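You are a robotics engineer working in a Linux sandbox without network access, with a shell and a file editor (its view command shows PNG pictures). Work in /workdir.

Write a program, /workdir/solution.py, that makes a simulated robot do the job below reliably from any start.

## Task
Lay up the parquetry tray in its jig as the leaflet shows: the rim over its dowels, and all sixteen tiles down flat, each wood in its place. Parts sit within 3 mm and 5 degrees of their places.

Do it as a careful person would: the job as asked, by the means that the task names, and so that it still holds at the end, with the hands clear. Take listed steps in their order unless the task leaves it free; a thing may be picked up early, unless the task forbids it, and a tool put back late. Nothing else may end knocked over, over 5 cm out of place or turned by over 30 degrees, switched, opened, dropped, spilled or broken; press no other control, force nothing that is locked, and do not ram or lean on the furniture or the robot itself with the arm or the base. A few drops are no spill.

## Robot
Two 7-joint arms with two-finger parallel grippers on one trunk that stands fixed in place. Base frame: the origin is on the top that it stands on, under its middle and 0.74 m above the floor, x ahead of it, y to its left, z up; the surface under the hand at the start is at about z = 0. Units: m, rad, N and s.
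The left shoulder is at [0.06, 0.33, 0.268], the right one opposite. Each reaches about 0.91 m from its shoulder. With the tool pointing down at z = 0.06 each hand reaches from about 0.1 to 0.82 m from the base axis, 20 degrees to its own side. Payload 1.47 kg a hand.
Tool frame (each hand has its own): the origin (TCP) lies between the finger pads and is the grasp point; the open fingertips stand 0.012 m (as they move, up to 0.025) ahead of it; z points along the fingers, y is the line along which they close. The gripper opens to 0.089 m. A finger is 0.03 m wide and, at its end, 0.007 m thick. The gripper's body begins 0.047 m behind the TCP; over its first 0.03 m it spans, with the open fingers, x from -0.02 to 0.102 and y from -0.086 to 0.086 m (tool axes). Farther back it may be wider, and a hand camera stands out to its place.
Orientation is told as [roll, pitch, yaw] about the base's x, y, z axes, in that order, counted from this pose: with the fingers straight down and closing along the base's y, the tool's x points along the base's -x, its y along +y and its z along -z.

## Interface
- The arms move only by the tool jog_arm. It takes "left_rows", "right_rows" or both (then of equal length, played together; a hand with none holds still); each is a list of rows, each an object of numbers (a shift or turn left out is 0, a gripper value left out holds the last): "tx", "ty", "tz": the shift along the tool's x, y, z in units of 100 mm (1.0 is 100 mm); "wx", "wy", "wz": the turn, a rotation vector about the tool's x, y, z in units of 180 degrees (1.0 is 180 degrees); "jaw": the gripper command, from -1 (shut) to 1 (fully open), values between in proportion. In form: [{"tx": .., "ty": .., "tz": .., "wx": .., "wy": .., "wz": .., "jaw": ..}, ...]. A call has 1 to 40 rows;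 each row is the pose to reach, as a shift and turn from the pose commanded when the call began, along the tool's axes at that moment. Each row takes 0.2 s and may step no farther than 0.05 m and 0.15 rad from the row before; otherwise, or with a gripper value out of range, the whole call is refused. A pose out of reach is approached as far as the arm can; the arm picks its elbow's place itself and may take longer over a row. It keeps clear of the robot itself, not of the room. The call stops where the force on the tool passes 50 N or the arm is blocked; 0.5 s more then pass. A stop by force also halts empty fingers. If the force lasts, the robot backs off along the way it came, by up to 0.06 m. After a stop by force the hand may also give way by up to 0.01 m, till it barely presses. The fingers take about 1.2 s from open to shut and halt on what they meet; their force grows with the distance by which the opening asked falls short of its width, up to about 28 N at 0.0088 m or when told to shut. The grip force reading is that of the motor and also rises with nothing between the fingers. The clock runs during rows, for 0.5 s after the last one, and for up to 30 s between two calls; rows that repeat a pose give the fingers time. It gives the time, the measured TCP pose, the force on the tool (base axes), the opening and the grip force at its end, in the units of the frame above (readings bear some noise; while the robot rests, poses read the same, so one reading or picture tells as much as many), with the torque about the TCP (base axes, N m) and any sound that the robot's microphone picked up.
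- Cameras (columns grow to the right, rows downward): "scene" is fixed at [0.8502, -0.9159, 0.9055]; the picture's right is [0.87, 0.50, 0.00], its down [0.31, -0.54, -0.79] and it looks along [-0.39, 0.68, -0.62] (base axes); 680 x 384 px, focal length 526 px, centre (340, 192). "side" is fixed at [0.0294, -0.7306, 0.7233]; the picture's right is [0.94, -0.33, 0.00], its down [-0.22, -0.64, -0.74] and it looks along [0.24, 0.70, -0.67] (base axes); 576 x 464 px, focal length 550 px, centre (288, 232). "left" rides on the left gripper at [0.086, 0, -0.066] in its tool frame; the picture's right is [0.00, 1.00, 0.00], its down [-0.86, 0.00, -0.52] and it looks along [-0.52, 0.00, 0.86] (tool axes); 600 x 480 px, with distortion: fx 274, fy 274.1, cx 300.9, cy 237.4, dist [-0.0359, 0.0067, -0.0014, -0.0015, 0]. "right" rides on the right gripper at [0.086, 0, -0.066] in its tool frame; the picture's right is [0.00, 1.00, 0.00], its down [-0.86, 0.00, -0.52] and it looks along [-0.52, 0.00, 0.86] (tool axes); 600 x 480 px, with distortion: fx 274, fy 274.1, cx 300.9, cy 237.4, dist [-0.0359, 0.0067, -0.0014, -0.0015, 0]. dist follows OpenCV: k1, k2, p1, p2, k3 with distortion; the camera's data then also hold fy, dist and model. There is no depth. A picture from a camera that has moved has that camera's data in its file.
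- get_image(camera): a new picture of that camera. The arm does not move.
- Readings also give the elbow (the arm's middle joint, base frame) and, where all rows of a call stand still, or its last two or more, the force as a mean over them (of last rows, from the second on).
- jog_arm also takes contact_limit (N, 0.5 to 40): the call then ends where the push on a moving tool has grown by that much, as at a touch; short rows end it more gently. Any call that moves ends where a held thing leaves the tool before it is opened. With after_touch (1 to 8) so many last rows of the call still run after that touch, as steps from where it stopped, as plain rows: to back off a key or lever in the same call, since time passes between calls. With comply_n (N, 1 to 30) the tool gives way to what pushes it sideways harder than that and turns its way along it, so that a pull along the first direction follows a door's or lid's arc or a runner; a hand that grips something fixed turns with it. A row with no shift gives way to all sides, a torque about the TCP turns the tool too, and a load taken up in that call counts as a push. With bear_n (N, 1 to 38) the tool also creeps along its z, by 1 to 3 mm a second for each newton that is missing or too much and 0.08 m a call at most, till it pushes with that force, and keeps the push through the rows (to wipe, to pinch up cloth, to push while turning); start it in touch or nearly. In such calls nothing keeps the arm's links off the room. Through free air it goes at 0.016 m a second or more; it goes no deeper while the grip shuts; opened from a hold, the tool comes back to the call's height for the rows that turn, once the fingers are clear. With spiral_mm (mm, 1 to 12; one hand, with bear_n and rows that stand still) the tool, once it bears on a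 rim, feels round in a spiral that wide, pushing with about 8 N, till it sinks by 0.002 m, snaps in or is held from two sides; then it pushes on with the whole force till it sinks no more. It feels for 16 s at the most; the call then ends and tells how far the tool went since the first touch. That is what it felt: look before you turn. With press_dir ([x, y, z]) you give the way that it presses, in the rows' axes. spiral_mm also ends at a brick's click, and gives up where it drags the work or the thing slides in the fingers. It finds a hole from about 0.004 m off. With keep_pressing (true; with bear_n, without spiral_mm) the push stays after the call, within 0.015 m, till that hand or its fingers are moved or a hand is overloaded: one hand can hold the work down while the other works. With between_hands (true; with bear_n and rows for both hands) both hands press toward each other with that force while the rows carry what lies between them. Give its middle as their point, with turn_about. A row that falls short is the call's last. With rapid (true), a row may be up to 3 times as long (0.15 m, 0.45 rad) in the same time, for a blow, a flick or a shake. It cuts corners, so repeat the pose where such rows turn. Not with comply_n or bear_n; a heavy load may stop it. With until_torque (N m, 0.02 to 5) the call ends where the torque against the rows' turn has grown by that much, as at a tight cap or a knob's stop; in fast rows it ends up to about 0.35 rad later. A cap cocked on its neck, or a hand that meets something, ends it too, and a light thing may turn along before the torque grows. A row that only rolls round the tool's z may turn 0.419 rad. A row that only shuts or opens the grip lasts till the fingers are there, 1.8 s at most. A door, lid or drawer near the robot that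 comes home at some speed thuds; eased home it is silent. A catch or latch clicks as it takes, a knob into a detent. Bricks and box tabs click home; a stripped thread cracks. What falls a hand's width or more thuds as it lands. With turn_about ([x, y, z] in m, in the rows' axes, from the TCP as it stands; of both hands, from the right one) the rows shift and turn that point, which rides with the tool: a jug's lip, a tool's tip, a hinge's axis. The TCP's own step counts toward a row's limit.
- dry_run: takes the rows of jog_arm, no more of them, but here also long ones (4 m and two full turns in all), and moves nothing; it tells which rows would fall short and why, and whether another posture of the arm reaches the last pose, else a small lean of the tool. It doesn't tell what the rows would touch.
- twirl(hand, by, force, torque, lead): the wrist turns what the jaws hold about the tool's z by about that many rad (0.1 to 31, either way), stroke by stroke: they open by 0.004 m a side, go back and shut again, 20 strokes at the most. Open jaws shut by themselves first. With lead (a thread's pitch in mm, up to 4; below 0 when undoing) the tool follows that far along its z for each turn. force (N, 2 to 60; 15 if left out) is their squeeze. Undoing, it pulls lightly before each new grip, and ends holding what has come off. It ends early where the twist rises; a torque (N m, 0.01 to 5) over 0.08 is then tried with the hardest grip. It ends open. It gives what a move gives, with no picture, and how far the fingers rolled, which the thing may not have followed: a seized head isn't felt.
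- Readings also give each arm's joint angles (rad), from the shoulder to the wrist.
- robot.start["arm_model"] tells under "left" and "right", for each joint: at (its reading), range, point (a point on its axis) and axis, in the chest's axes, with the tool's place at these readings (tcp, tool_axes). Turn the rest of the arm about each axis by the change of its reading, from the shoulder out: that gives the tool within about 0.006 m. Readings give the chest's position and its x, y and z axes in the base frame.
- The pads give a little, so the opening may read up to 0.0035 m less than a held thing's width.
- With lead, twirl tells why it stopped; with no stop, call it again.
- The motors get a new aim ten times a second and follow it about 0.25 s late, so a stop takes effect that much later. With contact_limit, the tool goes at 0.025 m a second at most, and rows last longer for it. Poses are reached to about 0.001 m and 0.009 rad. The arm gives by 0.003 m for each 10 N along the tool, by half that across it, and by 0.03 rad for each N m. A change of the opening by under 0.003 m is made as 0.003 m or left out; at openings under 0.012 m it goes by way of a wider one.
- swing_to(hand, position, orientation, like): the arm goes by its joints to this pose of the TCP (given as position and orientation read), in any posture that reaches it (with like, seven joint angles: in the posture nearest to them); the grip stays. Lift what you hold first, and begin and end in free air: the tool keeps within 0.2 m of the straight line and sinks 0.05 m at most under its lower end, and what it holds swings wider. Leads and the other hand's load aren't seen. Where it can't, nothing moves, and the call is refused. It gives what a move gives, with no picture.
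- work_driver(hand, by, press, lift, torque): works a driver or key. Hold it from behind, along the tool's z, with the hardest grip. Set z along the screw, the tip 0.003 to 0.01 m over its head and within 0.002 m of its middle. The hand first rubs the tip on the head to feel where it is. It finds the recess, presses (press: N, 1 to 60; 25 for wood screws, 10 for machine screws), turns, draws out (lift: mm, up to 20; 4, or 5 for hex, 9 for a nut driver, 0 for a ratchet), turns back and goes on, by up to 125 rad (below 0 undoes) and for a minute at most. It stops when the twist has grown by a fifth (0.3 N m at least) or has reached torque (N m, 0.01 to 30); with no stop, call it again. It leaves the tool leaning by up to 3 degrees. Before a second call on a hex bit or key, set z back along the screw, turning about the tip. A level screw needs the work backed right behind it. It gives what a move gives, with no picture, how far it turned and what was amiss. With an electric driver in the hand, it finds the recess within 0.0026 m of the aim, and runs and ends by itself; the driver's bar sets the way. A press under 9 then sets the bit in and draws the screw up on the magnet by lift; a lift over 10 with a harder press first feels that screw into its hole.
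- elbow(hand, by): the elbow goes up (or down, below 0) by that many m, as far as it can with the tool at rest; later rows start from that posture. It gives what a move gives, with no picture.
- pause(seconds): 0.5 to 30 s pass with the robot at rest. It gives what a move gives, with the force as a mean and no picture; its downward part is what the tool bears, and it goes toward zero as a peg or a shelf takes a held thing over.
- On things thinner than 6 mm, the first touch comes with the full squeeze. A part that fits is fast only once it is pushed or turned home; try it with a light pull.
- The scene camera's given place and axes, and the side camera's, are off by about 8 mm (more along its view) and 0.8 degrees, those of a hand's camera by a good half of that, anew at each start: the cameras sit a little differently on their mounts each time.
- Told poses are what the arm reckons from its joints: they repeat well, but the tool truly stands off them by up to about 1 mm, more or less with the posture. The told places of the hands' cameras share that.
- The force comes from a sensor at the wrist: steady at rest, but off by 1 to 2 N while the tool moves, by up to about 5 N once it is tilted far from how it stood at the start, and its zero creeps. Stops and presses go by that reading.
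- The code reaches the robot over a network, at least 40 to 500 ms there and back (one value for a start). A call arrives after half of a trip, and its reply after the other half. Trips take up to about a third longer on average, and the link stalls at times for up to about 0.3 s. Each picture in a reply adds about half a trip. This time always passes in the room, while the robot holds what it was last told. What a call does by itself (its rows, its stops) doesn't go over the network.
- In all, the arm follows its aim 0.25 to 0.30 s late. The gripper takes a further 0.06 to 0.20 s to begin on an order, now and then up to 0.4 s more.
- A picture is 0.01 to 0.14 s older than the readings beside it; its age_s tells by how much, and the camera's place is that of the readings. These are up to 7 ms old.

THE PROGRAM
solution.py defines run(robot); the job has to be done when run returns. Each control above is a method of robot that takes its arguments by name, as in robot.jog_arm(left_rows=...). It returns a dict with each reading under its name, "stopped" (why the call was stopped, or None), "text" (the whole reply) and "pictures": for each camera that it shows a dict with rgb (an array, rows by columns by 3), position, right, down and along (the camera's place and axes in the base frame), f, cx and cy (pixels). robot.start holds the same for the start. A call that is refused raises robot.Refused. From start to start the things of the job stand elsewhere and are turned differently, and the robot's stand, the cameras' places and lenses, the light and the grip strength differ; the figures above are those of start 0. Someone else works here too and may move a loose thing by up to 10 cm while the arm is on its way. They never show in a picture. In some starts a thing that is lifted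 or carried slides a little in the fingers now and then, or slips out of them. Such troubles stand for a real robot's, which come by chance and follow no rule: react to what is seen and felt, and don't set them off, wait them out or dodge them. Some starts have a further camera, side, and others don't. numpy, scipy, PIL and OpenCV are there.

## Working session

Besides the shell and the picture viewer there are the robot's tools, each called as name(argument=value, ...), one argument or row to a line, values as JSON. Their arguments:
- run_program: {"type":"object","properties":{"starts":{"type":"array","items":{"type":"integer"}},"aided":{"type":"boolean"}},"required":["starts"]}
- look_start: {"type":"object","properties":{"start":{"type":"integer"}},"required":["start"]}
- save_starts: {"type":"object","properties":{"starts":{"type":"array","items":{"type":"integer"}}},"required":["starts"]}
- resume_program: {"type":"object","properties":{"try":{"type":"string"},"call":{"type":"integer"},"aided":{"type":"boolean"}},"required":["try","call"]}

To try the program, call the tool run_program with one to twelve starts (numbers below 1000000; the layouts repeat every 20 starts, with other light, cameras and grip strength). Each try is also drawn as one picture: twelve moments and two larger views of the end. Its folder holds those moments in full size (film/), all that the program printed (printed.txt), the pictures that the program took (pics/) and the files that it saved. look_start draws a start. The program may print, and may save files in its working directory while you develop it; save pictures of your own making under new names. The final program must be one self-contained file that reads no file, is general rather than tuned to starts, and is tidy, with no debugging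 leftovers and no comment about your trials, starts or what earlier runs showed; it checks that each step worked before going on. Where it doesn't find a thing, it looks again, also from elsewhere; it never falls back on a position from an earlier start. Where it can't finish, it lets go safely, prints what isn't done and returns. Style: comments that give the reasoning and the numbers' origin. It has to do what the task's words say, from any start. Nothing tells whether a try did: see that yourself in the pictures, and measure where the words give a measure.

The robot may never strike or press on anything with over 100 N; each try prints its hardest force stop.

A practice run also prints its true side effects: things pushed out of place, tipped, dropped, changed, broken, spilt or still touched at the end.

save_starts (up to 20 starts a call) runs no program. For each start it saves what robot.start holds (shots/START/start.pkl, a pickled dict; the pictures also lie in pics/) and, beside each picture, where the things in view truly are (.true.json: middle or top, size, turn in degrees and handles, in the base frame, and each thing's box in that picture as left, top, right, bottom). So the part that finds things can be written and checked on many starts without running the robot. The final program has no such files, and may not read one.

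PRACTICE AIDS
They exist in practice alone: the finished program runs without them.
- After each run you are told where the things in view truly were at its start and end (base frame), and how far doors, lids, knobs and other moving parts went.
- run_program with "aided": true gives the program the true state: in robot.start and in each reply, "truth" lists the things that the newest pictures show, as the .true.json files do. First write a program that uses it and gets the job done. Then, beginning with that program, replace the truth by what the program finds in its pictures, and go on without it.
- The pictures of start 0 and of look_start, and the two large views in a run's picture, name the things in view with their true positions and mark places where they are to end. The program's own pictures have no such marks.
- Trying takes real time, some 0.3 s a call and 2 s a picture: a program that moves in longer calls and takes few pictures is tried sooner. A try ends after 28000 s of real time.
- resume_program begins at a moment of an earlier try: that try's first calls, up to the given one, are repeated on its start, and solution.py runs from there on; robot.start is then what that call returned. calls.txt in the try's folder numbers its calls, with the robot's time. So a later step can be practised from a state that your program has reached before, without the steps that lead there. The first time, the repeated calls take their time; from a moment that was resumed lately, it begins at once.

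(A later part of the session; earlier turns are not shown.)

```bash
cd /workdir && cat src/d_arm.py src/e_scene.py
```

```text
# ------------------------------------------------------------------------------ the arms

FULL_GAP = 88.7 * MM
DOWN = np.diag([1.0, -1.0, -1.0])       # the tool pointing down, its camera toward +x
TRAVEL_Z = 0.095    # TCP height at which a held part clears the rim and dowels by 20 mm
TOUCH = 4.0         # N: well above the sensor's 1 to 2 N of error in motion
CLEAR_Z = 0.06      # nothing that the hand carries goes lower while it travels
# Near 180 degrees of twist the last joint reaches its end and the arm contorts.
TWIST_LIMIT = 145 * DEG
# How near to its shoulder's axis the wrist comes, with the elbow at its end, by its height;
# and how far. It lies behind the TCP, so a leaning hand gets nearer than an upright one.
WRIST_HEIGHTS, NEAREST, FARTHEST, WRIST_BEHIND = (0.19, 0.26), (0.226, 0.184), 0.71, 0.22
# The robot keeps each hand this far from the axes of its own arm's base and of the post
# between the arms, and this far from that of the other arm's base.
OWN_BASE, OTHER_BASE = 0.085, 0.175

# A part in the fingers: the tool's pose on it and its width between them, and the pose and
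# the opening with which it can be put down again.
Hold = collections.namedtuple('Hold', 'part grip width spot opening')


class Trouble(Exception):
    """A step did not work out; it may be tried again from a fresh look."""


@functools.lru_cache
def hand_points(gap):
    """Points on the lower surfaces of the fingers, their links, the body and the camera."""
    tip, half = tip_ahead(gap), gap / 2
    # A finger ends in a plate 7 mm thick; 7.7 mm behind its tip a block makes it 13 mm.
    layers = [(0.015, half, tip), (0.015, half + 0.0035, tip), (0.015, half + 0.007, tip),
              (0.012, half + 0.013, tip - 0.0077), (0.016, half + 0.03, tip - 0.035)]
    points = [(x, side * y, z) for width, y, z in layers for side in (1, -1)
              for x in np.linspace(-width, width, 7)]
    points += [(x, y, -0.047) for x in (-0.02, 0, 0.02)
               for y in np.linspace(-half - 0.045, half + 0.045, 9)]
    points += [(x, y, -0.047) for x in np.linspace(0.04, 0.102, 5) for y in (-0.03, 0, 0.03)]
    return np.array(points)


def tool_over(spot, heading, lean, gap):
    """The tool's pose with its fingertips over a spot, their lowest corner at the spot's height.
    It leans about the line along which it closes, so that the pads stay upright. Then only
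    their low corners bear, about 10 mm from their middle; those are put over the spot."""
    back = 10 * MM * np.clip(lean / (17 * DEG), -1, 1)
    return (flat(*spot, heading) @ nudge([-back, 0, 15 * MM * abs(np.sin(lean)), 0, lean, 0])
            @ frame((0, 0, tip_ahead(gap)), DOWN))


def width_across(part, grip):
    """A rail on its side is held between its top and its underside."""
    return HEIGHT[part.kind] if abs(grip[2, 1]) > 0.7 else WIDTH[part.kind]


def hover(pose, height=TRAVEL_Z):
    return shifted(pose, z=max(height - pose[2, 3], 0))


class Arm:
    def __init__(self, robot, name):
        self.robot, self.name = robot, name
        self.side = 1 if name == 'left' else -1
        self.shoulder, self.other_shoulder = (
            np.add(robot.start['arm_model'][side]['point'][0], robot.start['chest position'])[:2]
            for side in ('left', 'right')[::self.side])
        self.mount, self.table, self.held, self.parked = MOUNT, None, None, False
        self.failed = []    # poses at which something went wrong; others are then preferred
        self.read(robot.start)
        self.aim, self.readings, self.arrived, self.touched = self.pose, 1, True, False

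    def call(self, control, **arguments):
        try:
            return getattr(self.robot, control)(**arguments)
        except self.robot.Refused as refusal:
            raise Trouble(str(refusal)) from refusal

    def read(self, reply):
        turn = Rotation.from_euler('xyz', reply[self.name + '_orientation']).as_matrix()
        self.pose = frame(reply[self.name + '_position'], turn @ np.diag([-1.0, 1.0, -1.0]))
        self.gap = reply[self.name + '_finger_gap']
        self.joints = reply[self.name + '_joint angles']
        self.force = np.array(reply[self.name + '_ft_force'])
        if self.held:
            self.held.part.pose = self.pose @ inverse(self.held.grip)

    def look(self):
        return View(self.call('get_image', camera=self.name)['pictures'][self.name], self)

    def extent(self):
        """Points on the hand and on what it holds, in the tool frame."""
        load = [apply(inverse(self.held.grip), self.held.part.corners)] if self.held else []
        return np.vstack([hand_points(FULL_GAP)] + load)

    # Poses are planned round the shoulder, where they part into what each joint does:
    # (bearing, radius, height, sideways tilt, lean of the wrist outward, twist).

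    def polar(self, pose):
        x, y = pose[:2, 3] - self.shoulder
        bearing = np.arctan2(y, x)
        turn = Rotation.from_matrix(flat(yaw=-bearing)[:3, :3] @ pose[:3, :3] @ DOWN)
        return np.r_[bearing, np.hypot(x, y), pose[2, 3], turn.as_euler('XYZ')]

    def at(self, bearing, radius, height, tilt=0.0, lean=0.0, twist=0.0):
        turn = Rotation.from_euler('XYZ', (tilt, lean, twist)).as_matrix() @ DOWN
        return flat(*self.shoulder, yaw=bearing) @ frame((radius, 0, height), turn)

    def effort(self, pose, gap=0.05):
        """How awkward a pose is for this arm: 0 if easy, infinite if beyond it."""
        wrist = pose[:3, 3] - WRIST_BEHIND * pose[:3, 2]
        x, y = wrist[:2] - self.shoulder
        radius, twist = np.hypot(x, y), wrap(yaw_of(pose) - np.arctan2(y, x))
        folding = radius - np.interp(wrist[2], WRIST_HEIGHTS, NEAREST)
        if abs(twist) > TWIST_LIMIT or folding < 0 or radius > FARTHEST:
            return np.inf
        hand = apply(pose, hand_points(gap))[:, :2]
        own = np.linalg.norm([hand, hand - self.shoulder], axis=2).min() - OWN_BASE
        hand = np.array([pose[:3, 3], apply(pose, MOUNT[:3, 3]), wrist])[:, :2]
        other = np.linalg.norm(hand - self.other_shoulder, axis=1).min() - OTHER_BASE
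        if min(own, other) < 0:
            return np.inf
        failures = sum(unlike(hover(pose, 1), hover(failed, 1)) < 8 * MM for failed in self.failed
                       if apart(pose, failed) < 8 * MM)
        return ((twist / TWIST_LIMIT) ** 4 + ((radius - 0.42) / 0.25) ** 4 + 6 * failures
                + (max(0.045 - folding, 0) + max(0.07 - other, 0) + 8 * max(0.01 - own, 0)) / 0.02)

    def arc(self, start, end, radius=None):
        """Steps from one pose to another round the shoulder, by way of `radius` if given."""
        corners = [self.polar(start), self.polar(end)]
        if radius:
            corners[1:1] = [np.r_[corner[0], min(corner[1], radius), corner[2:]]
                            for corner in corners]
        poses = []
        for a, b in zip(corners, corners[1:]):
            bearing, out, up, tilt, lean, twist = b - a
            shift = np.linalg.norm((bearing * max(a[1], b[1]), out, up))
            turn = np.linalg.norm((bearing + twist, abs(tilt) + abs(lean)))
            count = int(np.ceil(max(shift / 0.045, turn / 0.135, abs(twist) / 0.2)))
            poses += [self.at(*(a + (b - a) * (i + 1) / count)) for i in range(count)]
        return poses or [end]

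    def rows(self, poses, gap=None):
        rows, turn = [], np.zeros(3)
        for pose in poses:
            shift, short = np.split(twist_of(inverse(self.aim) @ pose), 2)
            # Past half a circle, a rotation vector has to go on growing instead of flipping over.
            turn = min((short + laps * 2 * np.pi * unit(short) for laps in (0, -1, 1)),
                       key=lambda vector: np.linalg.norm(vector - turn))
            values = np.r_[shift / 0.1, turn / np.pi].tolist()
            rows.append(dict(zip(('tx', 'ty', 'tz', 'wx', 'wy', 'wz'), values)))
            if gap is not None:
                rows[-1]['jaw'] = float(np.clip(2 * gap / FULL_GAP - 1, -1, 1))
        return {self.name + '_rows': rows}

    def jog(self, poses, gap=None, **options):
        """Play the poses in one call; return why it was stopped, if it was.

        Rows count from the pose last commanded, which isn't told, and the joints settle up to
        1 mm off it. So `aim` keeps to the pose asked for, and drifts only slowly toward the
        readings. A touch or a press leaves it as far along as the tool got; any other stop
        starts it afresh."""
        self.parked = False
        if 'bear_n' in options:
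            options['press_dir'] = (-self.aim[2, :3]).tolist()
        reply = self.call('jog_arm', **self.rows(poses, gap), **options)
        self.read(reply)
        asked, stopped = poses[-1], reply['stopped']
        self.touched = bool(stopped) and "row's line" in stopped
        if self.touched or 'bear_n' in options:
            way = unit(asked[:3, 3] - self.aim[:3, 3]) if self.touched else UP
            asked = shifted(asked, *(way * (way @ (self.pose[:3, 3] - asked[:3, 3]))))
        miss = twist_of(inverse(asked) @ self.pose)
        self.arrived = np.linalg.norm(miss[:3]) < 2.5 * MM and np.linalg.norm(miss[3:]) < 0.03
        if (stopped and not self.touched) or not self.arrived or 'spiral_mm' in options:
            self.aim, self.readings = self.pose, 1
        elif options:
            self.aim = asked
        else:
            self.readings = min(self.readings + 1, 7)
            self.aim = asked @ nudge(miss / self.readings)
        if self.held and (self.gap < self.held.width - 6 * MM or 'left the tool' in str(stopped)):
            self.held = None
            raise Trouble('it slipped out of the fingers')
        if 'contact_limit' in options and not (stopped or self.arrived):
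            # Something gave way slowly enough not to stop the call, yet held the hand back.
            self.touched = 'out of reach' not in reply['text']
        return stopped

    def give_up_at(self, pose, why):
        self.failed.append(pose)
        raise Trouble(why or f'the {self.name} arm fell short')

    def follow(self, poses, gap=None):
        """Go through free air. A call holds 40 rows, and turns of under half a circle."""
        while poses:
            turns = [np.linalg.norm(twist_of(inverse(self.aim) @ pose)[3:]) for pose in poses[:40]]
            count = next((i for i, turn in enumerate(turns) if turn > 2.9), len(turns))
            stopped = self.jog(poses[:count], gap)
            if not stopped and not self.arrived:
                self.raise_elbow()
                stopped = self.jog(self.line(poses[count - 1]), gap)
            if stopped or not self.arrived:
                self.give_up_at(poses[-1], stopped)
            poses = poses[count:]

    def line(self, end, step=0.04, start=None):
        start = self.aim if start is None else start
        way = twist_of(inverse(start) @ end)
        count = int(max(np.linalg.norm(way[:3]) / step, np.linalg.norm(way[3:]) / 0.13)) + 1
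        return [start @ nudge(way * (i + 1) / count) for i in range(count)]

    def feel(self, end, limit=TOUCH, step=0.04):
        """Go slowly to a pose; return whether the hand touched something on the way."""
        stopped = self.jog(self.line(end, step), contact_limit=limit)
        if not self.touched and (stopped or not self.arrived):
            self.give_up_at(end, stopped)
        return self.touched

    def reach_in(self, end):
        """Go the last of the way to a pose among things, where nothing is to be met."""
        if self.feel(end):
            self.give_up_at(end, 'the hand met something on its way down')

    def set_gap(self, gap):
        self.jog([self.aim], gap)

    def take(self, part, grip, spot):
        """Shut the fingers on a part. 10 mm under its width they squeeze with all their force."""
        width, opening = width_across(part, grip), self.gap
        self.set_gap(width - 10 * MM if part.kind == 'tile' else 0)
        log('gripped', self.gap / MM, self.force)
        if not width - 4.5 * MM < self.gap < width + 2 * MM:
            self.set_gap(opening)
            raise Trouble('the fingers did not close on it')
        self.held = Hold(part, grip, width, spot, opening)

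    def let_go(self, opening):
        self.held = None
        self.set_gap(opening)

    def rise(self, height=TRAVEL_Z):
        """The steps straight up to that height; the first is short, to part gently."""
        if self.aim[2, 3] > height - 2 * MM:
            return []
        first = shifted(self.aim, z=min(6 * MM, height - self.aim[2, 3]))
        return [first] + self.line(shifted(self.aim, z=height - self.aim[2, 3]), start=first)

    def raise_elbow(self):
        """Moves by the tool let the elbow wander sideways, which the third joint shows."""
        if abs(self.joints[2]) > 0.45:
            self.read(self.call('elbow', hand=self.name, by=0.4))
            self.aim, self.readings = self.pose, 1

    def swing_home(self):
        """Go by the joints to the arm's own side, into a posture with the elbow straight up."""
        home = self.home()
        turn = Rotation.from_matrix(home[:3, :3] @ np.diag([-1.0, 1.0, -1.0])).as_euler('xyz')
        self.read(self.call('swing_to', hand=self.name, position=home[:3, 3].tolist(),
                            orientation=turn.tolist(), like=[-np.pi / 2, -0.3, 0, 2, 0, 1.4, 0]))
        self.aim, self.readings, self.parked = self.pose, 1, True

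    def home(self):
        return self.at(self.side * np.pi / 2, 0.42, 0.33)


# ------------------------------------------------------------------------- what is where

class Scene:
    def __init__(self):
        self.jig = self.leaflet = None
        self.loose = []     # the parts that lie about, as last seen
        self.laid = []      # the places that are filled
        self.bare = np.zeros(GRID.shape[:2], bool)      # where the table was last seen free

    def tray(self):
        """The parts laid so far, in the base frame."""
        return [Part(place.kind, self.jig.pose @ place.pose, place.wood) for place in self.laid]

    def things(self, but=None):
        parts = [self.jig, self.leaflet] + self.tray() + self.loose
        return [part for part in parts if part is not None and part is not but]

    def like(self, model):
        """The loose parts of the same kind and wood as a part or a place."""
        return [part for part in self.loose if (part.kind, part.wood) == (model.kind, model.wood)]

    def short_of(self, model):
        return len(self.like(model)) < sum((place.kind, place.wood) == (model.kind, model.wood)
                                           for place in PLACES if place not in self.laid)

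    def forget(self, part):
        self.loose = [other for other in self.loose if other is not part]

    def find_jig(self, plan):
        found = search(plan, SHAPES['jig'][0].outline[None], np.arange(-90, 90, 2) * DEG, 0.55)
        if not found:
            raise Trouble('the jig is not to be seen')
        self.jig = Part('jig', found[0][1])
< truncated lines 298-342 >
...ing the list of parts that lie flat on the table up to date with a picture."""
        jig = paint(self.jig.outlines[:1], self.jig.pose, 3 * MM)
        plans = {height: footprints(view, height) * ~jig for height in set(HEIGHT.values())}
        known = abs(plans[TILE_HEIGHT]) > 0.5
        self.bare[known] = plans[TILE_HEIGHT][known] < 0
        seen = self.spot_parts(view, plans)
        for old in [part for part in self.loose if not part.astray]:
            twin = next((part for part in seen if part.kind == old.kind and overlap(part, old)),
                        None)
            if twin:
                seen.remove(twin)
                if twin.range < old.range or apart(twin.pose, old.pose) > 8 * MM:
                    vars(old).update(vars(twin))
            elif np.mean(plans[HEIGHT[old.kind]][paint(old.outlines, old.pose)] < -0.5) > 0.35:
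                self.forget(old)
        for part in seen:
            rivals = [old for old in self.loose if overlap(part, old)]
            if all(part.score > old.score for old in rivals):
                self.loose = [old for old in self.loose if old not in rivals] + [part]

    def free_spots(self, part):
        """Poses on the bare table that leave the fingers 22 mm of room round the part."""
        bare = self.bare.copy()
        for other in self.loose:
            bare &= ~paint(other.outlines, other.pose)
        room = cv2.distanceTransform(bare.astype(np.uint8), cv2.DIST_L2, 3) * CELL
        points = np.vstack([part.corners, part.body((0, 0.3, 0.7))])
        spots = []
        for x, y, _ in GRID[::16, ::16][room[::16, ::16] > 0.04]:
            for yaw in np.arange(0, 360, 45) * DEG if 0.15 < x < 0.6 else ():
                pose = flat(x, y, 0, yaw)
                if lookup(room, (apply(pose, points)[:, 1::-1] - CORNER[::-1]) / CELL).min() > 0.022:
                    spots.append(pose)
        return spots


# ------------------------------------------------------------------------------ planning

APPROACH_ROOM = 14 * MM     # how much wider than a part the fingers open to go round it,
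TIGHT_ROOM = 6 * MM         # at the least, where other things stand near,
RELEASE_ROOM = 4 * MM       # and to let a tile go in the tray
FINGER = 7 * MM             # a fingertip's thickness
# How high over a part's lower face the fingertips hold it. A tile is held by its upper 6 mm, so
# that it can sink between its neighbours till the fingertips are 2.5 mm over them.
TIPS, DEEP_TIPS = 8 * MM, 2.5 * MM
RELEASE_HEIGHT = TILE_HEIGHT + 2.5 * MM - TIPS
LEANS = np.arange(-35, 36, 5) * DEG
# Two hands hold a rail this far to each side of its middle, so that their bodies pass.
HANDOVER_ALONG = 55 * MM


def grips_of(kind, leans=(0,), tips=TIPS):
    """(cost, tool pose on the part) for each way to hold it across two parallel faces."""
    if kind == 'tile':
        spots = [(abs(along) / 0.01, along * np.cos(side), along * np.sin(side), side)
                 for side in (30 * DEG, -30 * DEG) for along in MM * np.array([0, 11, -11])]
    elif kind == 'rail':
        spots = [(abs(along) / 0.02, along, 0, 0) for along in MM * np.array([0, 25, -25, 55, -55])]
    else:
        spots = [(0, *leg_point(side, 62 * MM, RIM_WIDTH / 2), side * 120 * DEG)
                 for side in (1, -1)]
    return [(cost + 3 * abs(lean), tool_over((x, y, tips), heading + flip, lean, WIDTH[kind]))
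            for (cost, x, y, heading), flip, lean in itertools.product(spots, (0, np.pi), leans)]


def pushers(spot, normal):
    """(cost, tool pose) for each way to set the outside of the shut fingers against a face,
    given a spot on its upper edge. Their tips reach 5.5 mm down; higher up they are thicker."""
    along = np.cross(UP, normal)
    spot, heading = spot + FINGER * normal - 5.5 * MM * UP, np.arctan2(along[1], along[0])
    return [(abs(aside) / 0.006 + 8 * abs(lean),
             tool_over(spot + aside * along, heading + flip, lean, 0))
            for aside, flip, lean in itertools.product(MM * np.array([0, 6, -6, 12, -12]),
                                                       (0, np.pi), LEANS[1::3])]


class Planner:
    """Chooses arms, grips and poses. A plan is (cost, arm, part, grip, the part's goal)."""

    def __init__(self, scene, arms):
        self.scene, self.arms = scene, arms
        self.favourite = None   # the part last looked at closely, which is not lightly given up

    def entries(self, place, leans):
        """(cost, grip, the part's pose) for each way to lower a part into its place."""
        height, turns = (RELEASE_HEIGHT, (0, np.pi)) if place.kind == 'tile' else (0, (0,))
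        walls = [part for part in self.scene.things()
                 if part.kind != 'tile' and part not in self.scene.loose]
        hand, found = hand_points(WIDTH[place.kind] + RELEASE_ROOM), []
        for (cost, grip), turn in itertools.product(grips_of(place.kind, leans), turns):
            poses = [self.scene.jig.pose @ shifted(pose, z=height) @ flat(yaw=turn)
                     for pose in (place.entry, place.release)]
            if all(clearance(apply(pose @ grip, hand), walls) > 1 * MM for pose in poses):
                found.append((cost, grip, poses[0]))
        return found

    def way_in(self, place):
        """(place, entries) for the way in that suits the arms best. For a place near an arm's
        base, a tile is let go farther out, where the floor is free; else the hand has to lean."""
        ways, options = [(0, place)], []
        for extra in (12 * MM, 24 * MM, 36 * MM) if place.gaps else ():
            way = place.from_afar(extra)
            tile = Part('tile', self.scene.jig.pose @ shifted(way.entry, z=2 * MM))
            if clearance(apply(tile.pose, tile.skin), self.scene.tray()) > 2 * MM:
                ways.append((0.5 + extra / 0.03, way))
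        for (penalty, leans), (longer, way) in itertools.product(
                ((0, (0,)), (2, LEANS[abs(LEANS) < 32 * DEG])), ways):
            entries = self.entries(way, leans)
            effort = min((cost + arm.effort(goal @ grip) for cost, grip, goal in entries
                          for arm in self.arms), default=np.inf)
            options.append((effort + penalty + longer, way, entries))
            if options[0][0] < 2.5:
                break
        if not cheapest(options):
            raise Trouble('its place is out of reach')
        return cheapest(options)[1:]

    def opening(self, part, grip):
        """The fingers' opening to go round a part with, and the room then left outside them.
        Near other things, the room is shared between their inner and outer faces."""
        others, extra = self.scene.things(but=part), APPROACH_ROOM
        for _ in range(2):
            gap = round(width_across(part, grip) + extra, 4)
            fingers = apply(part.pose @ grip, hand_points(gap))
            room = clearance(fingers, others) if fingers[:, 2].min() > 1.5 * MM else 0
            if room > extra / 2:
                break
            extra = max(room + extra / 2, TIGHT_ROOM)
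        return gap, room

    def reaching(self, arm, part, grip, limit=6):
        """How awkward it is for an arm to get to a part and hold it that way. The limit rules
        out the poses at which an arm has failed, and those at the very edge of its reach."""
        effort = arm.effort(part.pose @ grip, width_across(part, grip) + APPROACH_ROOM)
        return effort + 0.5 * arm.parked + (part is not self.favourite) if effort < limit else np.inf

    def crowding(self, arm, part, grip, goal=None):
        """How cramped the hand is there; infinite where it has no room."""
        room = self.opening(part, grip)[1]
        return max(6 * MM - room, 0) / (2 * MM) if room > 1 * MM else np.inf

    def direct(self, parts, entries):
        """A plan to lay one of the parts with a single grip."""
        ends = [(cost + arm.effort(goal @ grip), arm, grip, goal)
                for arm in self.arms for cost, grip, goal in entries]
        return cheapest([(cost + self.reaching(arm, part, grip, 3), arm, part, grip, goal)
                         for cost, arm, grip, goal in ends if cost < np.inf for part in parts],
                        self.crowding)

    def waysides(self, part, entries):
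        """(cost, pose) for free spots from which the part could be laid, the best 300."""
        ends = sorted(((cost + arm.effort(goal @ grip), arm, grip)
                       for arm in self.arms for cost, grip, goal in entries),
                      key=lambda end: end[0])[:4]
        spots = [(min(cost + arm.effort(spot @ grip) for cost, arm, grip in ends)
                  + 3 * apart(spot, part.pose), spot) for spot in self.scene.free_spots(part)]
        return sorted(spots, key=lambda spot: spot[0])[:300]

    def wayside_for(self, arm, part, grip, spots):
        """The best of those spots for this grip, as (cost, pose)."""
        hand, others = hand_points(WIDTH[part.kind] + APPROACH_ROOM), self.scene.things(but=part)

        def effort(spot):
            effort = arm.effort(spot @ grip)
            room = clearance(apply(spot @ grip, hand), others) if effort < np.inf else 0
            return effort if room > 4 * MM else np.inf
        return cheapest(spots, effort) or (np.inf, None)

    def detour(self, parts, spots):
        """A plan to move one of the parts to a free spot. The hand may lean for that, and hold
        the part low down, which takes it nearer to the arm's own base."""
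        kind = parts[0].kind
        grips = grips_of(kind, LEANS, DEEP_TIPS) + [
            (cost + 1, grip) for cost, grip in grips_of(kind, LEANS[4:-4])]

        def onward(arm, part, grip):
            crowding = self.crowding(arm, part, grip)
            if crowding == np.inf:
                return crowding
            return crowding + self.wayside_for(arm, part, grip, spots)[0] - spots[0][0]
        plan = cheapest([(cost + self.reaching(arm, part, grip), arm, part, grip)
                         for arm in self.arms for part in parts for cost, grip in grips], onward)
        return plan and (*plan, self.wayside_for(*plan[1:], spots)[1])

    def handover(self, rail):
        """A plan to hold a rail that lies on its side up to the other hand, and that hand's grip.
        The rail is rolled by 45 degrees, so that each hand comes from its own side."""
        side, options = np.sign(rail.pose[2, 1]), []
        lying = nudge([0, -side * RIM_WIDTH / 2, RIM_HEIGHT / 2, -side * np.pi / 2, 0, 0])
        for (giver, taker), along, flip, other_flip, lean in itertools.product(
                (self.arms, self.arms[::-1]), (HANDOVER_ALONG, -HANDOVER_ALONG), (0, np.pi),
                (0, np.pi), LEANS[3:-3:2]):
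            give = lying @ tool_over((along, 0, DEEP_TIPS), flip, lean, RIM_HEIGHT)
            take = tool_over((-along, 0, TIPS), other_flip, 0, RIM_WIDTH)
            for heading in np.arange(0, 360, 20) * DEG:
                meeting = flat(0.32, 0, 0.14, heading) @ nudge([0, 0, 0, side * np.pi / 4, 0, 0])
                outward = -giver.side * (meeting @ give)[1, 2]
                if outward > 0.4:
                    cost = (giver.effort(meeting @ give) + taker.effort(meeting @ take)
                            + self.reaching(giver, rail, give) + 6 * abs(lean) - 5 * outward)
                    options.append((cost, giver, rail, give, meeting, take))
        return cheapest(options, lambda giver, rail, give, *_: self.crowding(giver, rail, give))

    def stroke(self, part, poses, way):
        """(cost, arm, pose): the best of the (cost, pose) from which the shut fingers can go
        that way, meeting nothing but the part."""
        others = self.scene.things(but=part)

        def hindrance(arm, pose):
            points = np.vstack([apply(shifted(pose, *(share * way)), hand_points(0))
                                for share in (0, 0.5, 1)])
            return 0 if clearance(points, others) > 1 * MM else np.inf
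        return cheapest([(cost + max(arm.effort(pose, 0), arm.effort(shifted(pose, *way), 0))
                          + 2 * arm.parked + abs(wrap(yaw_of(pose) - yaw_of(arm.aim))) / 2,
                          arm, pose) for cost, pose in poses for arm in self.arms], hindrance)

    def push(self, tile, way):
        """A stroke that moves a tile that way, starting 3 mm behind it."""
        poses = []
        for normal in tile.prisms[0].normals[:4] @ tile.pose[:3, :3].T:
            facing = -normal @ unit(way)
            if facing > 0.45:
                # Pushed on the line through its middle, the tile doesn't turn.
                spot = tile.pose[:3, 3] - unit(way) * (TILE_WIDTH / 2 + 3 * MM) / facing
                poses += [(cost + 3 * (1 - facing), pose)
                          for cost, pose in pushers(spot + TILE_HEIGHT * UP, normal)]
        return self.stroke(tile, poses, way + 3 * MM * unit(way))

    def snug(self, part, prism):
        """A stroke against the middle of one of the rim's outer faces, and its way."""
        normal = part.pose[:3, :3] @ prism.normals[0]
        spot = apply(part.pose, np.r_[prism.outline[:2].mean(0), prism.top]) + 4 * MM * normal
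        return self.stroke(part, pushers(spot, normal), -2 * MM * normal), -2 * MM * normal

    def touch(self, part, way=np.zeros(3)):
        """A stroke with the shut fingertips on top of a part."""
        spot = apply(part.pose, part.body((0,))[0])
        spot[2] = min(spot[2] + HEIGHT[part.kind] / 2 / max(part.pose[2, 2], 0.1),
                      apply(part.pose, part.corners)[:, 2].max() + part.prisms[0].rounding)
        return self.stroke(part, [
            (3 * lean + out / 0.01, tool_over(apply(flat(*spot, heading), (out, 0, 0)), heading, lean, 0))
            for heading, lean, out in itertools.product(np.arange(0, 360, 15) * DEG,
                                                        LEANS[LEANS >= 0], (0, 8 * MM))], way)

    def drag(self, parts):
        """(cost, part, way): where to slide a part that no grip gets at, by 50 mm: away from
        the arms' bases and from other things, and rather toward the jig."""
        options = []
        for part, (x, y) in itertools.product(parts, circle((0, 0), 0.05)):
            way, others = np.array([x, y, 0]), self.scene.things(but=part)
            points = apply(part.pose, np.vstack([part.corners, part.body((0.5, 0.9))]))
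            points[:, 2] = points[:, 2].max() - 2 * MM
            rooms = [clearance(points + share * way, others) for share in (0.3, 0.6, 1)]
            end = shifted(part.pose, *way)
            base = min(np.linalg.norm(end[:2, 3] - arm.shoulder) for arm in self.arms)
            options.append((sum(max(8 * MM - room, 0) for room in rooms) / (6 * MM)
                            + max(0.2 - base, 0) / 0.01 + 10 * apart(end, self.scene.jig.pose),
                            part, way))
        return cheapest(options, lambda part, way: (self.touch(part, way) or [np.inf])[0])
```

```bash
cd /workdir && cat src/f_job.py
```

```text
# ------------------------------------------------------------------------------- the job

ATTEMPTS = 8    # for each place
VIEW_Z = {'tile': TRAVEL_Z, 'rail': 0.17, 'end': 0.17}      # from where a whole part is in view


class Job:
    def __init__(self, robot):
        self.arms = [Arm(robot, 'left'), Arm(robot, 'right')]
        self.scene = Scene()
        self.plan = Planner(self.scene, self.arms)
        self.jig_for = {}       # arm: the jig's pose by that arm's own reckoning
        self.handled = None     # the part to look for if something goes wrong
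        self.surveys = 0

    # ---- moving about

    def travel(self, arm, pose, gap=None):
        """Rise, and go over to a raised pose, clear of the parts and of the leaflet."""
        points = arm.extent()

        def lifted(pose):
            return shifted(pose, z=max(CLEAR_Z - apply(pose, points)[:, 2].min(), 0))
        start = lifted(hover(arm.aim))
        for radius in (None, 0.42, 0.3):
            way = [lifted(step) for step in arm.arc(start, pose, radius)]
            if all(self.scene.clear_of_leaflet(apply(step, points)) for step in way):
                break
        else:
            arm.give_up_at(pose, 'the leaflet is in the way')
        rise = arm.rise(start[2, 3])
        if gap is not None:
            arm.follow(rise)
            rise = []
        arm.follow(rise + way, gap)
        arm.raise_elbow()

    def park(self, arm):
        if not arm.parked:
            self.travel(arm, arm.home())
            if abs(arm.joints[2]) > 0.25:
                arm.swing_home()
            arm.parked = True

    def go(self, arm, pose, gap=None):
        """Travel, once the other arm is out of the way."""
        for other in self.arms:
            if other is not arm:
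                self.park(other)
        if arm in self.jig_for:
            self.scene.jig.pose = self.jig_for[arm]
        self.travel(arm, pose, gap)

    # ---- looking

    def look_round(self, arm, centre, height):
        """Pictures of a spot from its two sides and from beyond it, as reach allows."""
        bearing, radius = arm.polar(frame(centre[:3, 3], DOWN))[:2]
        views = []
        for twist, out, aside, share in ((-100, 0, 0.04, 1), (0, 0.03, 0, 0.72), (100, 0, -0.04, 1)):
            options = []
            for farther, beside in itertools.product(np.arange(-8, 9) * 0.03, np.arange(-3, 4) * 0.04):
                reach = max(radius + out + farther, 0.15)
                pose = arm.at(bearing + (aside + beside) / reach, reach, height * share,
                              twist=twist * DEG)
                if self.scene.clear_of_leaflet(apply(shifted(pose, z=-0.02), arm.extent())):
                    options.append((np.hypot(farther, beside) / 0.025 + arm.effort(pose), pose))
            for _, pose in filter(None, [cheapest(options)]):
                self.go(arm, pose, FULL_GAP)
                views.append(arm.look())
        if not views:
            raise Trouble('there is nowhere to look from')
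        return views

    def nearer_arm(self, pose):
        return min(self.arms, key=lambda arm: 0.05 * arm.parked
                   + abs(np.linalg.norm(pose[:2, 3] - arm.shoulder) - 0.35))

    def survey(self):
        """Find everything from three high viewpoints for each arm (other ones each time that
        this is tried), and calibrate the hand cameras on the jig."""
        scene, shift = self.scene, (0, 10, -10)[self.surveys % 3]
        self.surveys += 1
        for arm in self.arms:
            arm.follow(arm.rise(0.35))
        for arm in self.arms:
            arm.swing_home()
        views = {arm: [] for arm in self.arms}
        for arm in self.arms:
            for bearing in np.array([65, 10, -45]) + shift:
                self.go(arm, arm.at(arm.side * bearing * DEG, 0.3, 0.37, lean=-20 * DEG), FULL_GAP)
                views[arm].append(arm.look())
            arm.table = table_colour(views[arm])
        every = sum(views.values(), [])
        plan = merged_plan(every, BOARD_TOP)
        scene.find_jig(plan)
        scene.find_leaflet(plan, 12 * MM)
        for arm in self.arms[::-1]:
            quality = calibrate(arm, scene.jig, self.look_round(arm, scene.jig.pose, 0.17) + views[arm])
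            log('calibrated', arm.name, quality, twist_of(inverse(MOUNT) @ arm.mount) / MM, scene.jig.pose[:2, 3] / MM, yaw_of(scene.jig.pose) / MM)
            if quality < 0.6:
                raise Trouble(f'the {arm.name} camera could not be calibrated')
            self.jig_for[arm] = scene.jig.pose
        scene.find_leaflet(merged_plan(every, BOARD_TOP), 2 * MM)
        for view in every:
            scene.note(view)
        log('loose', ''.join(sorted((part.wood if part.kind == 'tile' else part.kind)[0] for part in scene.loose)), scene.leaflet and (scene.leaflet.pose[:2, 3], round(yaw_of(scene.leaflet.pose) / DEG)))

    def hunt(self, lost):
        """Look for a part round where it was last known to be, then all over the table."""
        scene = self.scene
        homes = [scene.jig.pose @ pose for place in PLACES[len(scene.laid):][:1]
                 for pose in (place.pose, place.entry)]
        scene.forget(lost)
        for centre in [lost.pose] + [scene.jig.pose @ flat(0, y) for y in (0, .28, -.28, .52, -.52)]:
            views = self.look_round(self.nearer_arm(centre), centre, 0.22)
            part = StraySearch(lost, views, scene.things()).find(centre, homes)
            log('hunt', lost.wood, lost.kind, centre[:2, 3] / MM, part and (part.pose[:3, 3] / MM, round(yaw_of(part.pose) / DEG), round(part.tilt / DEG)))
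            if part:
                if not part.astray:
                    part.pose = flat(*part.pose[:2, 3], yaw=yaw_of(part.pose))
                scene.loose.append(part)
            for view in views:
                scene.note(view)
            if not scene.short_of(lost):
                return

    def inspect(self, arm, pose):
        """A picture from over a tile, which then lies just ahead of the fingers."""
        options = []
        for turn, lean, height in itertools.product(np.arange(-180, 180, 30) * DEG, LEANS[1::3],
                                                    (TRAVEL_Z, TRAVEL_Z + 0.03)):
            spot = (flat(*pose[:3, 3], yaw_of(arm.aim) + turn) @ nudge([0, 0, 0, 0, lean, 0])
                    @ frame((-0.045, 0, height - pose[2, 3]), DOWN))
            lowest = apply(spot, arm.extent())[:, 2].min()
            if lowest > CLEAR_Z and self.scene.clear_of_leaflet(apply(spot, arm.extent())):
                options.append((abs(turn) + 4 * abs(lean) + height / 0.03, spot))
        self.go(arm, (cheapest(options, arm.effort) or (0, hover(arm.aim)))[1])
        return arm.look()

    # ---- taking up and putting down

    def pick(self, arm, part, grip):
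        """Look at the part from close by, and grip it if it lies where it was expected."""
        self.handled = self.plan.favourite = part
        expected, wood = part.pose @ grip, part.wood
        self.go(arm, hover(expected, VIEW_Z[part.kind] + part.pose[2, 3]),
                self.plan.opening(part, grip)[0])
        view = arm.look()
        if part.astray:
            seen = fit(part, [view], self.scene.things(), np.divide(FALLEN, 15), (3, 2, 2)) > 0.45
        else:
            part.range = np.inf
            self.scene.note(view)
            seen = part.range < np.inf
        target = part.pose @ grip
        log('hover', arm.name, part.wood if part.kind == 'tile' else part.kind, part.pose[:2, 3] / MM, seen, twist_of(inverse(expected) @ target) / MM, arm.gap / MM, np.arccos(-grip[2, 2]) / DEG)
        if not seen:
            raise Trouble('it no longer lies where it was seen')
        if (unlike(expected, target) > 6 * MM or part.wood != wood
                or self.plan.crowding(arm, part, grip) == np.inf):
            return False
        # The fingers come down along the faces that they are to hold, however those slant.
        back = unit(UP - target[2, 1] * target[:3, 1])
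        above = shifted(target, *((HEIGHT[part.kind] + 4 * MM) / back[2] * back))
        arm.follow(arm.line(above))
        arm.reach_in(target)
        arm.take(part, grip, part.pose)
        self.scene.forget(part)
        arm.follow(arm.line(above) if part.astray else [])
        return True

    def carry(self, arm, goal):
        """Bring the held part over its goal, and see there how it sits in the fingers.
        Returns the picture, and whether the part is to be made out in it."""
        part, grip = arm.held[:2]
        self.go(arm, hover(goal @ grip))
        view, gripped, windows = arm.look(), part.pose, (8, 6, 4, 3, 2, 2)

        def slid():
            return np.linalg.norm(apply(part.pose - gripped, part.corners), axis=1).max() > 2.3 * MM
        # Between the pads a part can only slide in their plane. From so near, light and shade
        # on its chamfers feign slides of up to 2 mm, so only larger ones are believed.
        quality = fit(part, [view], (), (2 * MM, 0.3 * MM, 1 * MM, 0.01, 0.05, 5e-3), windows,
                      arm.pose, 0.7 * part.prisms[0].rounding)
        log('in hand', quality, slid(), twist_of(inverse(arm.pose) @ part.pose @ grip)[[0, 2, 4]] / MM)
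        if slid() or quality < 0.7:
            quality = fit(part, [view], (), (3 * MM, 0.3 * MM, 3 * MM, 0.01, 0.1, 5e-3),
                          (11,) + windows, arm.pose)
            log('SLID', quality, twist_of(inverse(arm.pose) @ part.pose @ grip)[[0, 2, 4]] / MM)
        # Walnut hardly shows against the fingers; less is asked to bear out that nothing moved.
        made_out = quality > (0.6 if slid() else 0.45)
        if not (made_out and slid()):
            part.pose = gripped
            if part.kind != 'tile':     # it was seen from farther off before it was gripped
                fit(part, [view], (), (2 * MM, 0.3 * MM, 0.1 * MM, 1e-3, 1e-3, 5e-3), windows,
                    arm.pose)
        arm.held = arm.held._replace(grip=inverse(part.pose) @ arm.pose)
        return view, made_out

    def put_down(self, arm, spot):
        self.carry(arm, spot)
        part, grip, _, _, opening = arm.held
        arm.follow(arm.line(shifted(spot @ grip, z=RIM_HEIGHT + 4 * MM)))
        arm.feel(shifted(spot @ grip, z=-1.5 * MM))
        arm.let_go(opening)
        part.pose, part.range = spot, np.inf
        self.scene.loose.append(part)
        arm.follow(arm.rise())

    def hand_over(self, giver, meeting, grip, spots):
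        """Pass a rail that lay on its side to the other hand, which stands it up on the table."""
        taker, rail = self.arms[giver is self.arms[0]], giver.held.part
        _, spot = self.plan.wayside_for(taker, rail, grip, spots)
        if not self.carry(giver, meeting)[1] or spot is None:
            raise Trouble('the rail cannot be passed on')
        target, back = rail.pose @ grip, frame((0, 0, -0.05))
        self.travel(taker, target @ back @ back, RIM_WIDTH + 2 * APPROACH_ROOM)
        taker.follow(taker.line(target @ frame((0, 0, -0.03))))
        taker.reach_in(target)
        taker.take(rail, grip, spot)
        giver.let_go(RIM_HEIGHT + 2 * APPROACH_ROOM)
        giver.follow(giver.line(giver.aim @ back @ back))
        self.put_down(taker, spot)

    def touch(self, part, way=np.zeros(3), limit=TOUCH):
        """Set the shut fingertips on a part; return the arm, and how high the part stood."""
        stroke = self.plan.touch(part, way)
        if stroke is None:
            raise Trouble('the fingers cannot get at it')
        _, arm, pose = stroke
        self.go(arm, hover(pose), 0)
        if arm.gap > 3 * MM:
            arm.set_gap(0)
        arm.follow(arm.line(shifted(pose, z=12 * MM)))
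        if not arm.feel(shifted(pose, z=-8 * MM), limit, 4 * MM):
            raise Trouble('there is nothing under the fingers')
        log('touch', (arm.pose - pose)[2, 3] / MM, arm.force)
        return arm, (arm.pose - pose)[2, 3]

    def drag(self, parts):
        """Slide a part that no grip gets at, with the fingertips; they hold if they go slowly."""
        plan = self.plan.drag(parts)
        if plan is None:
            raise Trouble('no part for it can be reached')
        _, part, way = plan
        self.handled = part
        log('drag', part.pose[:3, 3] / MM, way / MM)
        arm, _ = self.touch(part, way)
        arm.jog([arm.aim] * 3 + arm.line(shifted(arm.aim, *way), 1.5 * MM), bear_n=5)
        self.hunt(part)
        if any(apart(other.pose, part.pose) < 10 * MM for other in self.scene.like(part)):
            self.handled = None
            raise Trouble('it does not slide')

    def bring_within_reach(self, parts, entries):
        """Move one of the parts to where it lies flat and free, and can be laid from."""
        spots, fallen = self.plan.waysides(parts[0], entries), parts[0].on_its_side
        plan = spots and (self.plan.handover(parts[0]) if fallen else self.plan.detour(parts, spots))
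        if not plan:
            return self.drag(parts)
        _, arm, part, grip, goal = plan[:5]
        log('detour', goal[:3, 3] / MM, np.arccos(-grip[2, 2]) / DEG)
        if self.pick(arm, part, grip):
            if fallen:
                self.hand_over(arm, goal, plan[5], spots)
            else:
                self.put_down(arm, goal)

    def fetch(self, place, entries):
        """Take up a part for the place; return the arm and the part's goal. A part that has
        fallen is dealt with first, as it may be in the way."""
        for _ in range(8):
            parts = self.scene.like(place)
            strays = [part for part in parts if part.astray]
            if not parts:
                self.handled = Part(place.kind, self.scene.jig.pose, place.wood)
                raise Trouble('no part for it is to be seen')
            plan = None if strays else self.plan.direct(parts, entries)
            if plan is None:
                self.bring_within_reach(strays[:1] or parts, entries)
            elif self.pick(*plan[1:4]):
                return plan[1], plan[4]
        raise Trouble('no part for it could be taken up')

    # ---- laying

    def lower(self, arm, target, slack, beyond=0.0):
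        """Lower what is held to within `slack` of the target. Where it lands on an edge
        instead, feel round for the way in."""
        arm.feel(shifted(target, z=-beyond), 6)
        log('down', arm.touched, (arm.pose[:3, 3] - target[:3, 3]) / MM, arm.force)
        before = np.inf
        while (height := arm.pose[2, 3] - target[2, 3]) > slack:
            if height > before - 1 * MM:
                raise Trouble('it does not go down')
            arm.jog([arm.aim] * 3, bear_n=6, spiral_mm=3)
            log('spiral', (arm.pose[:3, 3] - target[:3, 3]) / MM, arm.force)
            before = height

    def seat_rim(self, arm, place, view):
        """Lower a rail or an end over its dowels. A fresh fit of the jig takes the error of the
        arm's posture out; an end meets the rails' mitres first, so it keeps a little outside."""
        part, grip = arm.held[:2]
        jig = Part('jig', self.scene.jig.pose)
        fit(jig, [view], self.scene.tray() + [part], (1 * MM, 1 * MM, FIXED, FIXED, FIXED, 3e-3),
            (4, 3, 2, 2))
        seated = jig.pose @ place.pose @ flat(0.3 * MM * (place.kind == 'end')) @ grip
        arm.follow(arm.line(shifted(seated, z=RIM_HEIGHT + 4 * MM)))
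        self.lower(arm, seated, 2.5 * MM, 2 * MM)
        arm.let_go(RIM_WIDTH + APPROACH_ROOM)
        arm.follow(arm.rise(0.12))
        part.pose = self.scene.jig.pose @ place.pose
        quality = fit(part, [arm.look()], self.scene.tray(), windows=(3, 2, 2))
        log('rim seen', quality, twist_of(inverse(self.scene.jig.pose @ place.pose) @ part.pose)[[0, 1, 5]] / MM)
        if quality < 0.5 or unlike(part.pose, self.scene.jig.pose @ place.pose) > 4 * MM:
            raise Trouble('it does not sit over its dowels')

    def close_gap(self, arm, gap, way):
        """Move the held tile up to a wall. The play of the rim and of the tiles laid so far
        adds up to 2 mm, and the arm gives by 1 mm before it feels the wall."""
        way = self.scene.jig.pose[:3, :3] @ way
        log(start=arm.pose)
        arm.feel(shifted(arm.aim, *((gap + 3.5 * MM) * way)), 3, 2 * MM)
        log('close', arm.touched, gap / MM, (arm.pose - log.start)[:3, 3] @ way / (way @ way) / MM, arm.force)
        if not arm.touched:
            arm.follow([shifted(arm.aim, *(-1 * MM * way))])
        return way

    def insert(self, arm, place, goal):
        """Sink the held tile between its neighbours, close the gaps and let it go."""
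        entry = self.scene.jig.pose @ shifted(place.entry, z=RELEASE_HEIGHT)
        entry = frame(entry[:3, 3], goal[:3, :3]) @ arm.held.grip
        arm.follow(arm.line(shifted(entry, z=RIM_HEIGHT - RELEASE_HEIGHT + 4 * MM)))
        for how, gap, way in place.gaps:
            if how == 'guide':
                arm.reach_in(shifted(entry, z=TILE_HEIGHT - RELEASE_HEIGHT + 4 * MM))
                way = self.close_gap(arm, gap, way)
                arm.follow([shifted(arm.aim, *(-0.7 * MM * way))])
                entry = shifted(arm.aim, z=entry[2, 3] - arm.aim[2, 3])
        self.lower(arm, entry, 2.5 * MM)
        if arm.pose[2, 3] < entry[2, 3] - 1.5 * MM:
            arm.follow([shifted(arm.aim, z=1.5 * MM)])
        for how, gap, way in place.gaps:
            if how in ('open', 'slot'):
                self.close_gap(arm, gap, way)
        for how, gap, way in place.gaps:
            if how == 'guide' and place.release is place.pose:
                self.close_gap(arm, 0, way)
        arm.let_go(TILE_WIDTH + RELEASE_ROOM)

    def push(self, arm, start, way):
        """Push a part along the floor with the outside of the shut fingers, till it stops."""
        above = shifted(start, z=22 * MM)
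        if apart(arm.aim, above) < 0.05 and unlike(frame(axes=arm.aim[:3, :3]),
                                                   frame(axes=above[:3, :3])) < 4 * MM:
            arm.follow(arm.rise(above[2, 3]))
            arm.follow(arm.line(above), 0)
        else:
            self.go(arm, hover(above), 0)
        if arm.gap > 3 * MM:
            arm.set_gap(0)
        arm.follow(arm.line(shifted(start, z=9 * MM)))
        arm.reach_in(start)
        arm.feel(shifted(start, *(way + 9 * MM * unit(way))), TOUCH, 3 * MM)
        log('pushed', arm.touched, ((arm.pose - start)[:3, 3] - way) @ unit(way) / MM - 3, arm.force)
        arm.follow([shifted(arm.aim, *(-3 * MM * unit(way)))])

    def settle(self, arm, place, pose):
        """Push a tile home from that pose in the jig's frame, and make sure that it lies there."""
        scene, tile = self.scene, self.handled
        for look in range(4):
            tile.pose = scene.jig.pose @ pose
            way = scene.jig.pose[:3, :3] @ place.way_home(pose)
            stroke = way.any() and self.plan.push(tile, way)
            if stroke:
                arm = stroke[1]
                self.push(arm, stroke[2], way)
            elif look:
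                break
            view = self.inspect(arm, scene.jig.pose @ place.pose)
            tile.pose = scene.jig.pose @ place.pose
            # The last tile has no room to lie beside its place, and its dark edges hardly show.
            quality = fit_in_tray(tile, [view], scene.tray(), 3) if place.gaps else 1
            pose = inverse(scene.jig.pose) @ tile.pose
            log('tile seen', quality, (pose - place.pose)[:2, 3] / MM, wrap(yaw_of(pose) - yaw_of(place.pose)) / DEG, view.wood_of(tile, scene.tray()))
            if quality < 0.5 or view.wood_of(tile, scene.tray()) != place.wood:
                raise Trouble('the tile is not to be seen in its place')
        shift, turn = place.misfit(pose)
        if shift > 4.5 * MM or turn > 4.5 * DEG:
            raise Trouble('the tile does not go home')

    def fallen_home(self, place):
        """A part that has fallen into the tray, no farther off than on its way in.
        Among other tiles, pictures tell its height and tilt only roughly."""
        for part in self.scene.like(place):
            pose = inverse(self.scene.jig.pose) @ part.pose
            shift, turn = place.misfit(pose)
            if (abs(pose[2, 3] - FLOOR) < (8 if part.kind == 'tile' else 2.5) * MM
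                    and part.tilt < (10 if part.kind == 'tile' else 4) * DEG and turn < 15 * DEG
                    and shift < apart(place.entry, place.pose) + 3.5 * MM):
                return part
        return None

    def lay(self, place, attempt):
        log('==', place)
        way, entries = self.plan.way_in(place)
        if way is not place: log('afar', way.gaps[0][1] / MM)
        # A part that has fallen home is finished off there; if that fails, it is taken out again.
        fallen = self.fallen_home(way) if attempt % 2 else None
        if fallen:
            self.handled = fallen
            self.scene.forget(fallen)
            arm = self.nearer_arm(fallen.pose)
            pose = inverse(self.scene.jig.pose) @ fallen.pose
            pose = flat(*pose[:2, 3], FLOOR, yaw_of(pose))
        else:
            arm, goal = self.fetch(place, entries)
            view, well_held = self.carry(arm, goal)
            if not well_held:
                raise Trouble('it does not sit in the fingers as it should')
            if place.kind == 'tile':
                self.insert(arm, way, goal)
            else:
                self.seat_rim(arm, place, view)
            pose = way.release
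        if place.kind == 'tile':
            self.settle(arm, way, pose)
            # A tile that has others all round may stick on its way down; it is pressed and felt.
            if (place.enclosed or fallen) and self.touch(self.handled, limit=10)[1] > 1.5 * MM:
                raise Trouble('the tile does not lie flat')
        self.scene.laid.append(place)
        self.handled = None

    def snug_rim(self):
        """Pressing the tiles home has spread the rim by the play on its dowels, and tiles in
        sharp corners lie up to 3 mm off. Easing each side in again closes the joints."""
        for part in self.scene.tray()[:len(RIM_PLACES)]:
            for prism in part.prisms:
                stroke, way = self.plan.snug(part, prism)
                if stroke:
                    self.push(*stroke[1:], way)

    def review(self):
        """Look at the finished tray from three sides; return the places that are amiss."""
        scene, amiss = self.scene, []
        views, tray = self.look_round(self.nearer_arm(scene.jig.pose), scene.jig.pose, 0.17), scene.tray()
        for place, part in zip(scene.laid, tray):
            quality = fit_in_tray(part, views, tray)
            shift, turn = place.misfit(inverse(scene.jig.pose) @ part.pose)
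            woods = [view.wood_of(part, tray) for view in views]
            log('review', PLACES.index(place), quality, (inverse(scene.jig.pose) @ part.pose - place.pose)[:2, 3] / MM, shift / MM, turn / DEG, woods if part.kind == 'tile' else '')
            if (quality < 0.4 or shift > 3 * MM or turn > 5 * DEG
                    or (part.kind == 'tile' and part.wood not in woods)):
                amiss.append(place)
        return amiss

    # ---- carrying on after trouble

    def withdraw(self):
        """Put back whatever is held, and take both arms home."""
        for arm in self.arms:
            if arm.held and any(other.held for other in self.arms if other is not arm):
                arm.let_go(FULL_GAP / 2)
        for arm in sorted(self.arms, key=lambda arm: bool(arm.held)):
            if arm.held:
                self.put_down(arm, arm.held.spot)
            try:
                self.park(arm)
            except Trouble:
                # Above the leaflet's ridge, the arm may find its own way by its joints.
                arm.jog(arm.rise(0.35) or [arm.aim])
                arm.swing_home()

    def persist(self, step):
        """Try a step, given the attempt's number, till it works."""
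        for attempt in range(ATTEMPTS):
            try:
                if attempt:
                    self.withdraw()
                    if self.handled:
                        self.hunt(self.handled)
                        self.handled = None
                return step(attempt)
            except Trouble as trouble:
                log('TROUBLE', trouble)
                if attempt == ATTEMPTS - 1:
                    raise

    def let_go_safely(self):
        """Withdraw; if a part cannot be put back, set it down on whatever is below."""
        try:
            self.withdraw()
        except Trouble:
            for arm in self.arms:
                if arm.held:
                    arm.feel(shifted(arm.aim, z=-arm.held.part.pose[2, 3]))
                    arm.let_go(arm.held.opening)
                    arm.follow(arm.rise())


def run(robot):
    job, amiss = Job(robot), []
    try:
        job.persist(lambda attempt: job.survey())
        for place in PLACES[len(job.scene.laid):]:
            job.persist(functools.partial(job.lay, place))
        job.persist(lambda attempt: job.snug_rim())
        amiss = job.persist(lambda attempt: job.review())
    except Trouble as trouble:
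        print('Stopped:', trouble)
    try:
        job.let_go_safely()
    except Trouble as trouble:
        print('The hands could not be cleared:', trouble)
    for place in PLACES:
        if place not in job.scene.laid:
            print('Not laid:', place)
    for place in amiss:
        print('Laid, but not seen within 3 mm and 5 degrees of its place:', place)
```

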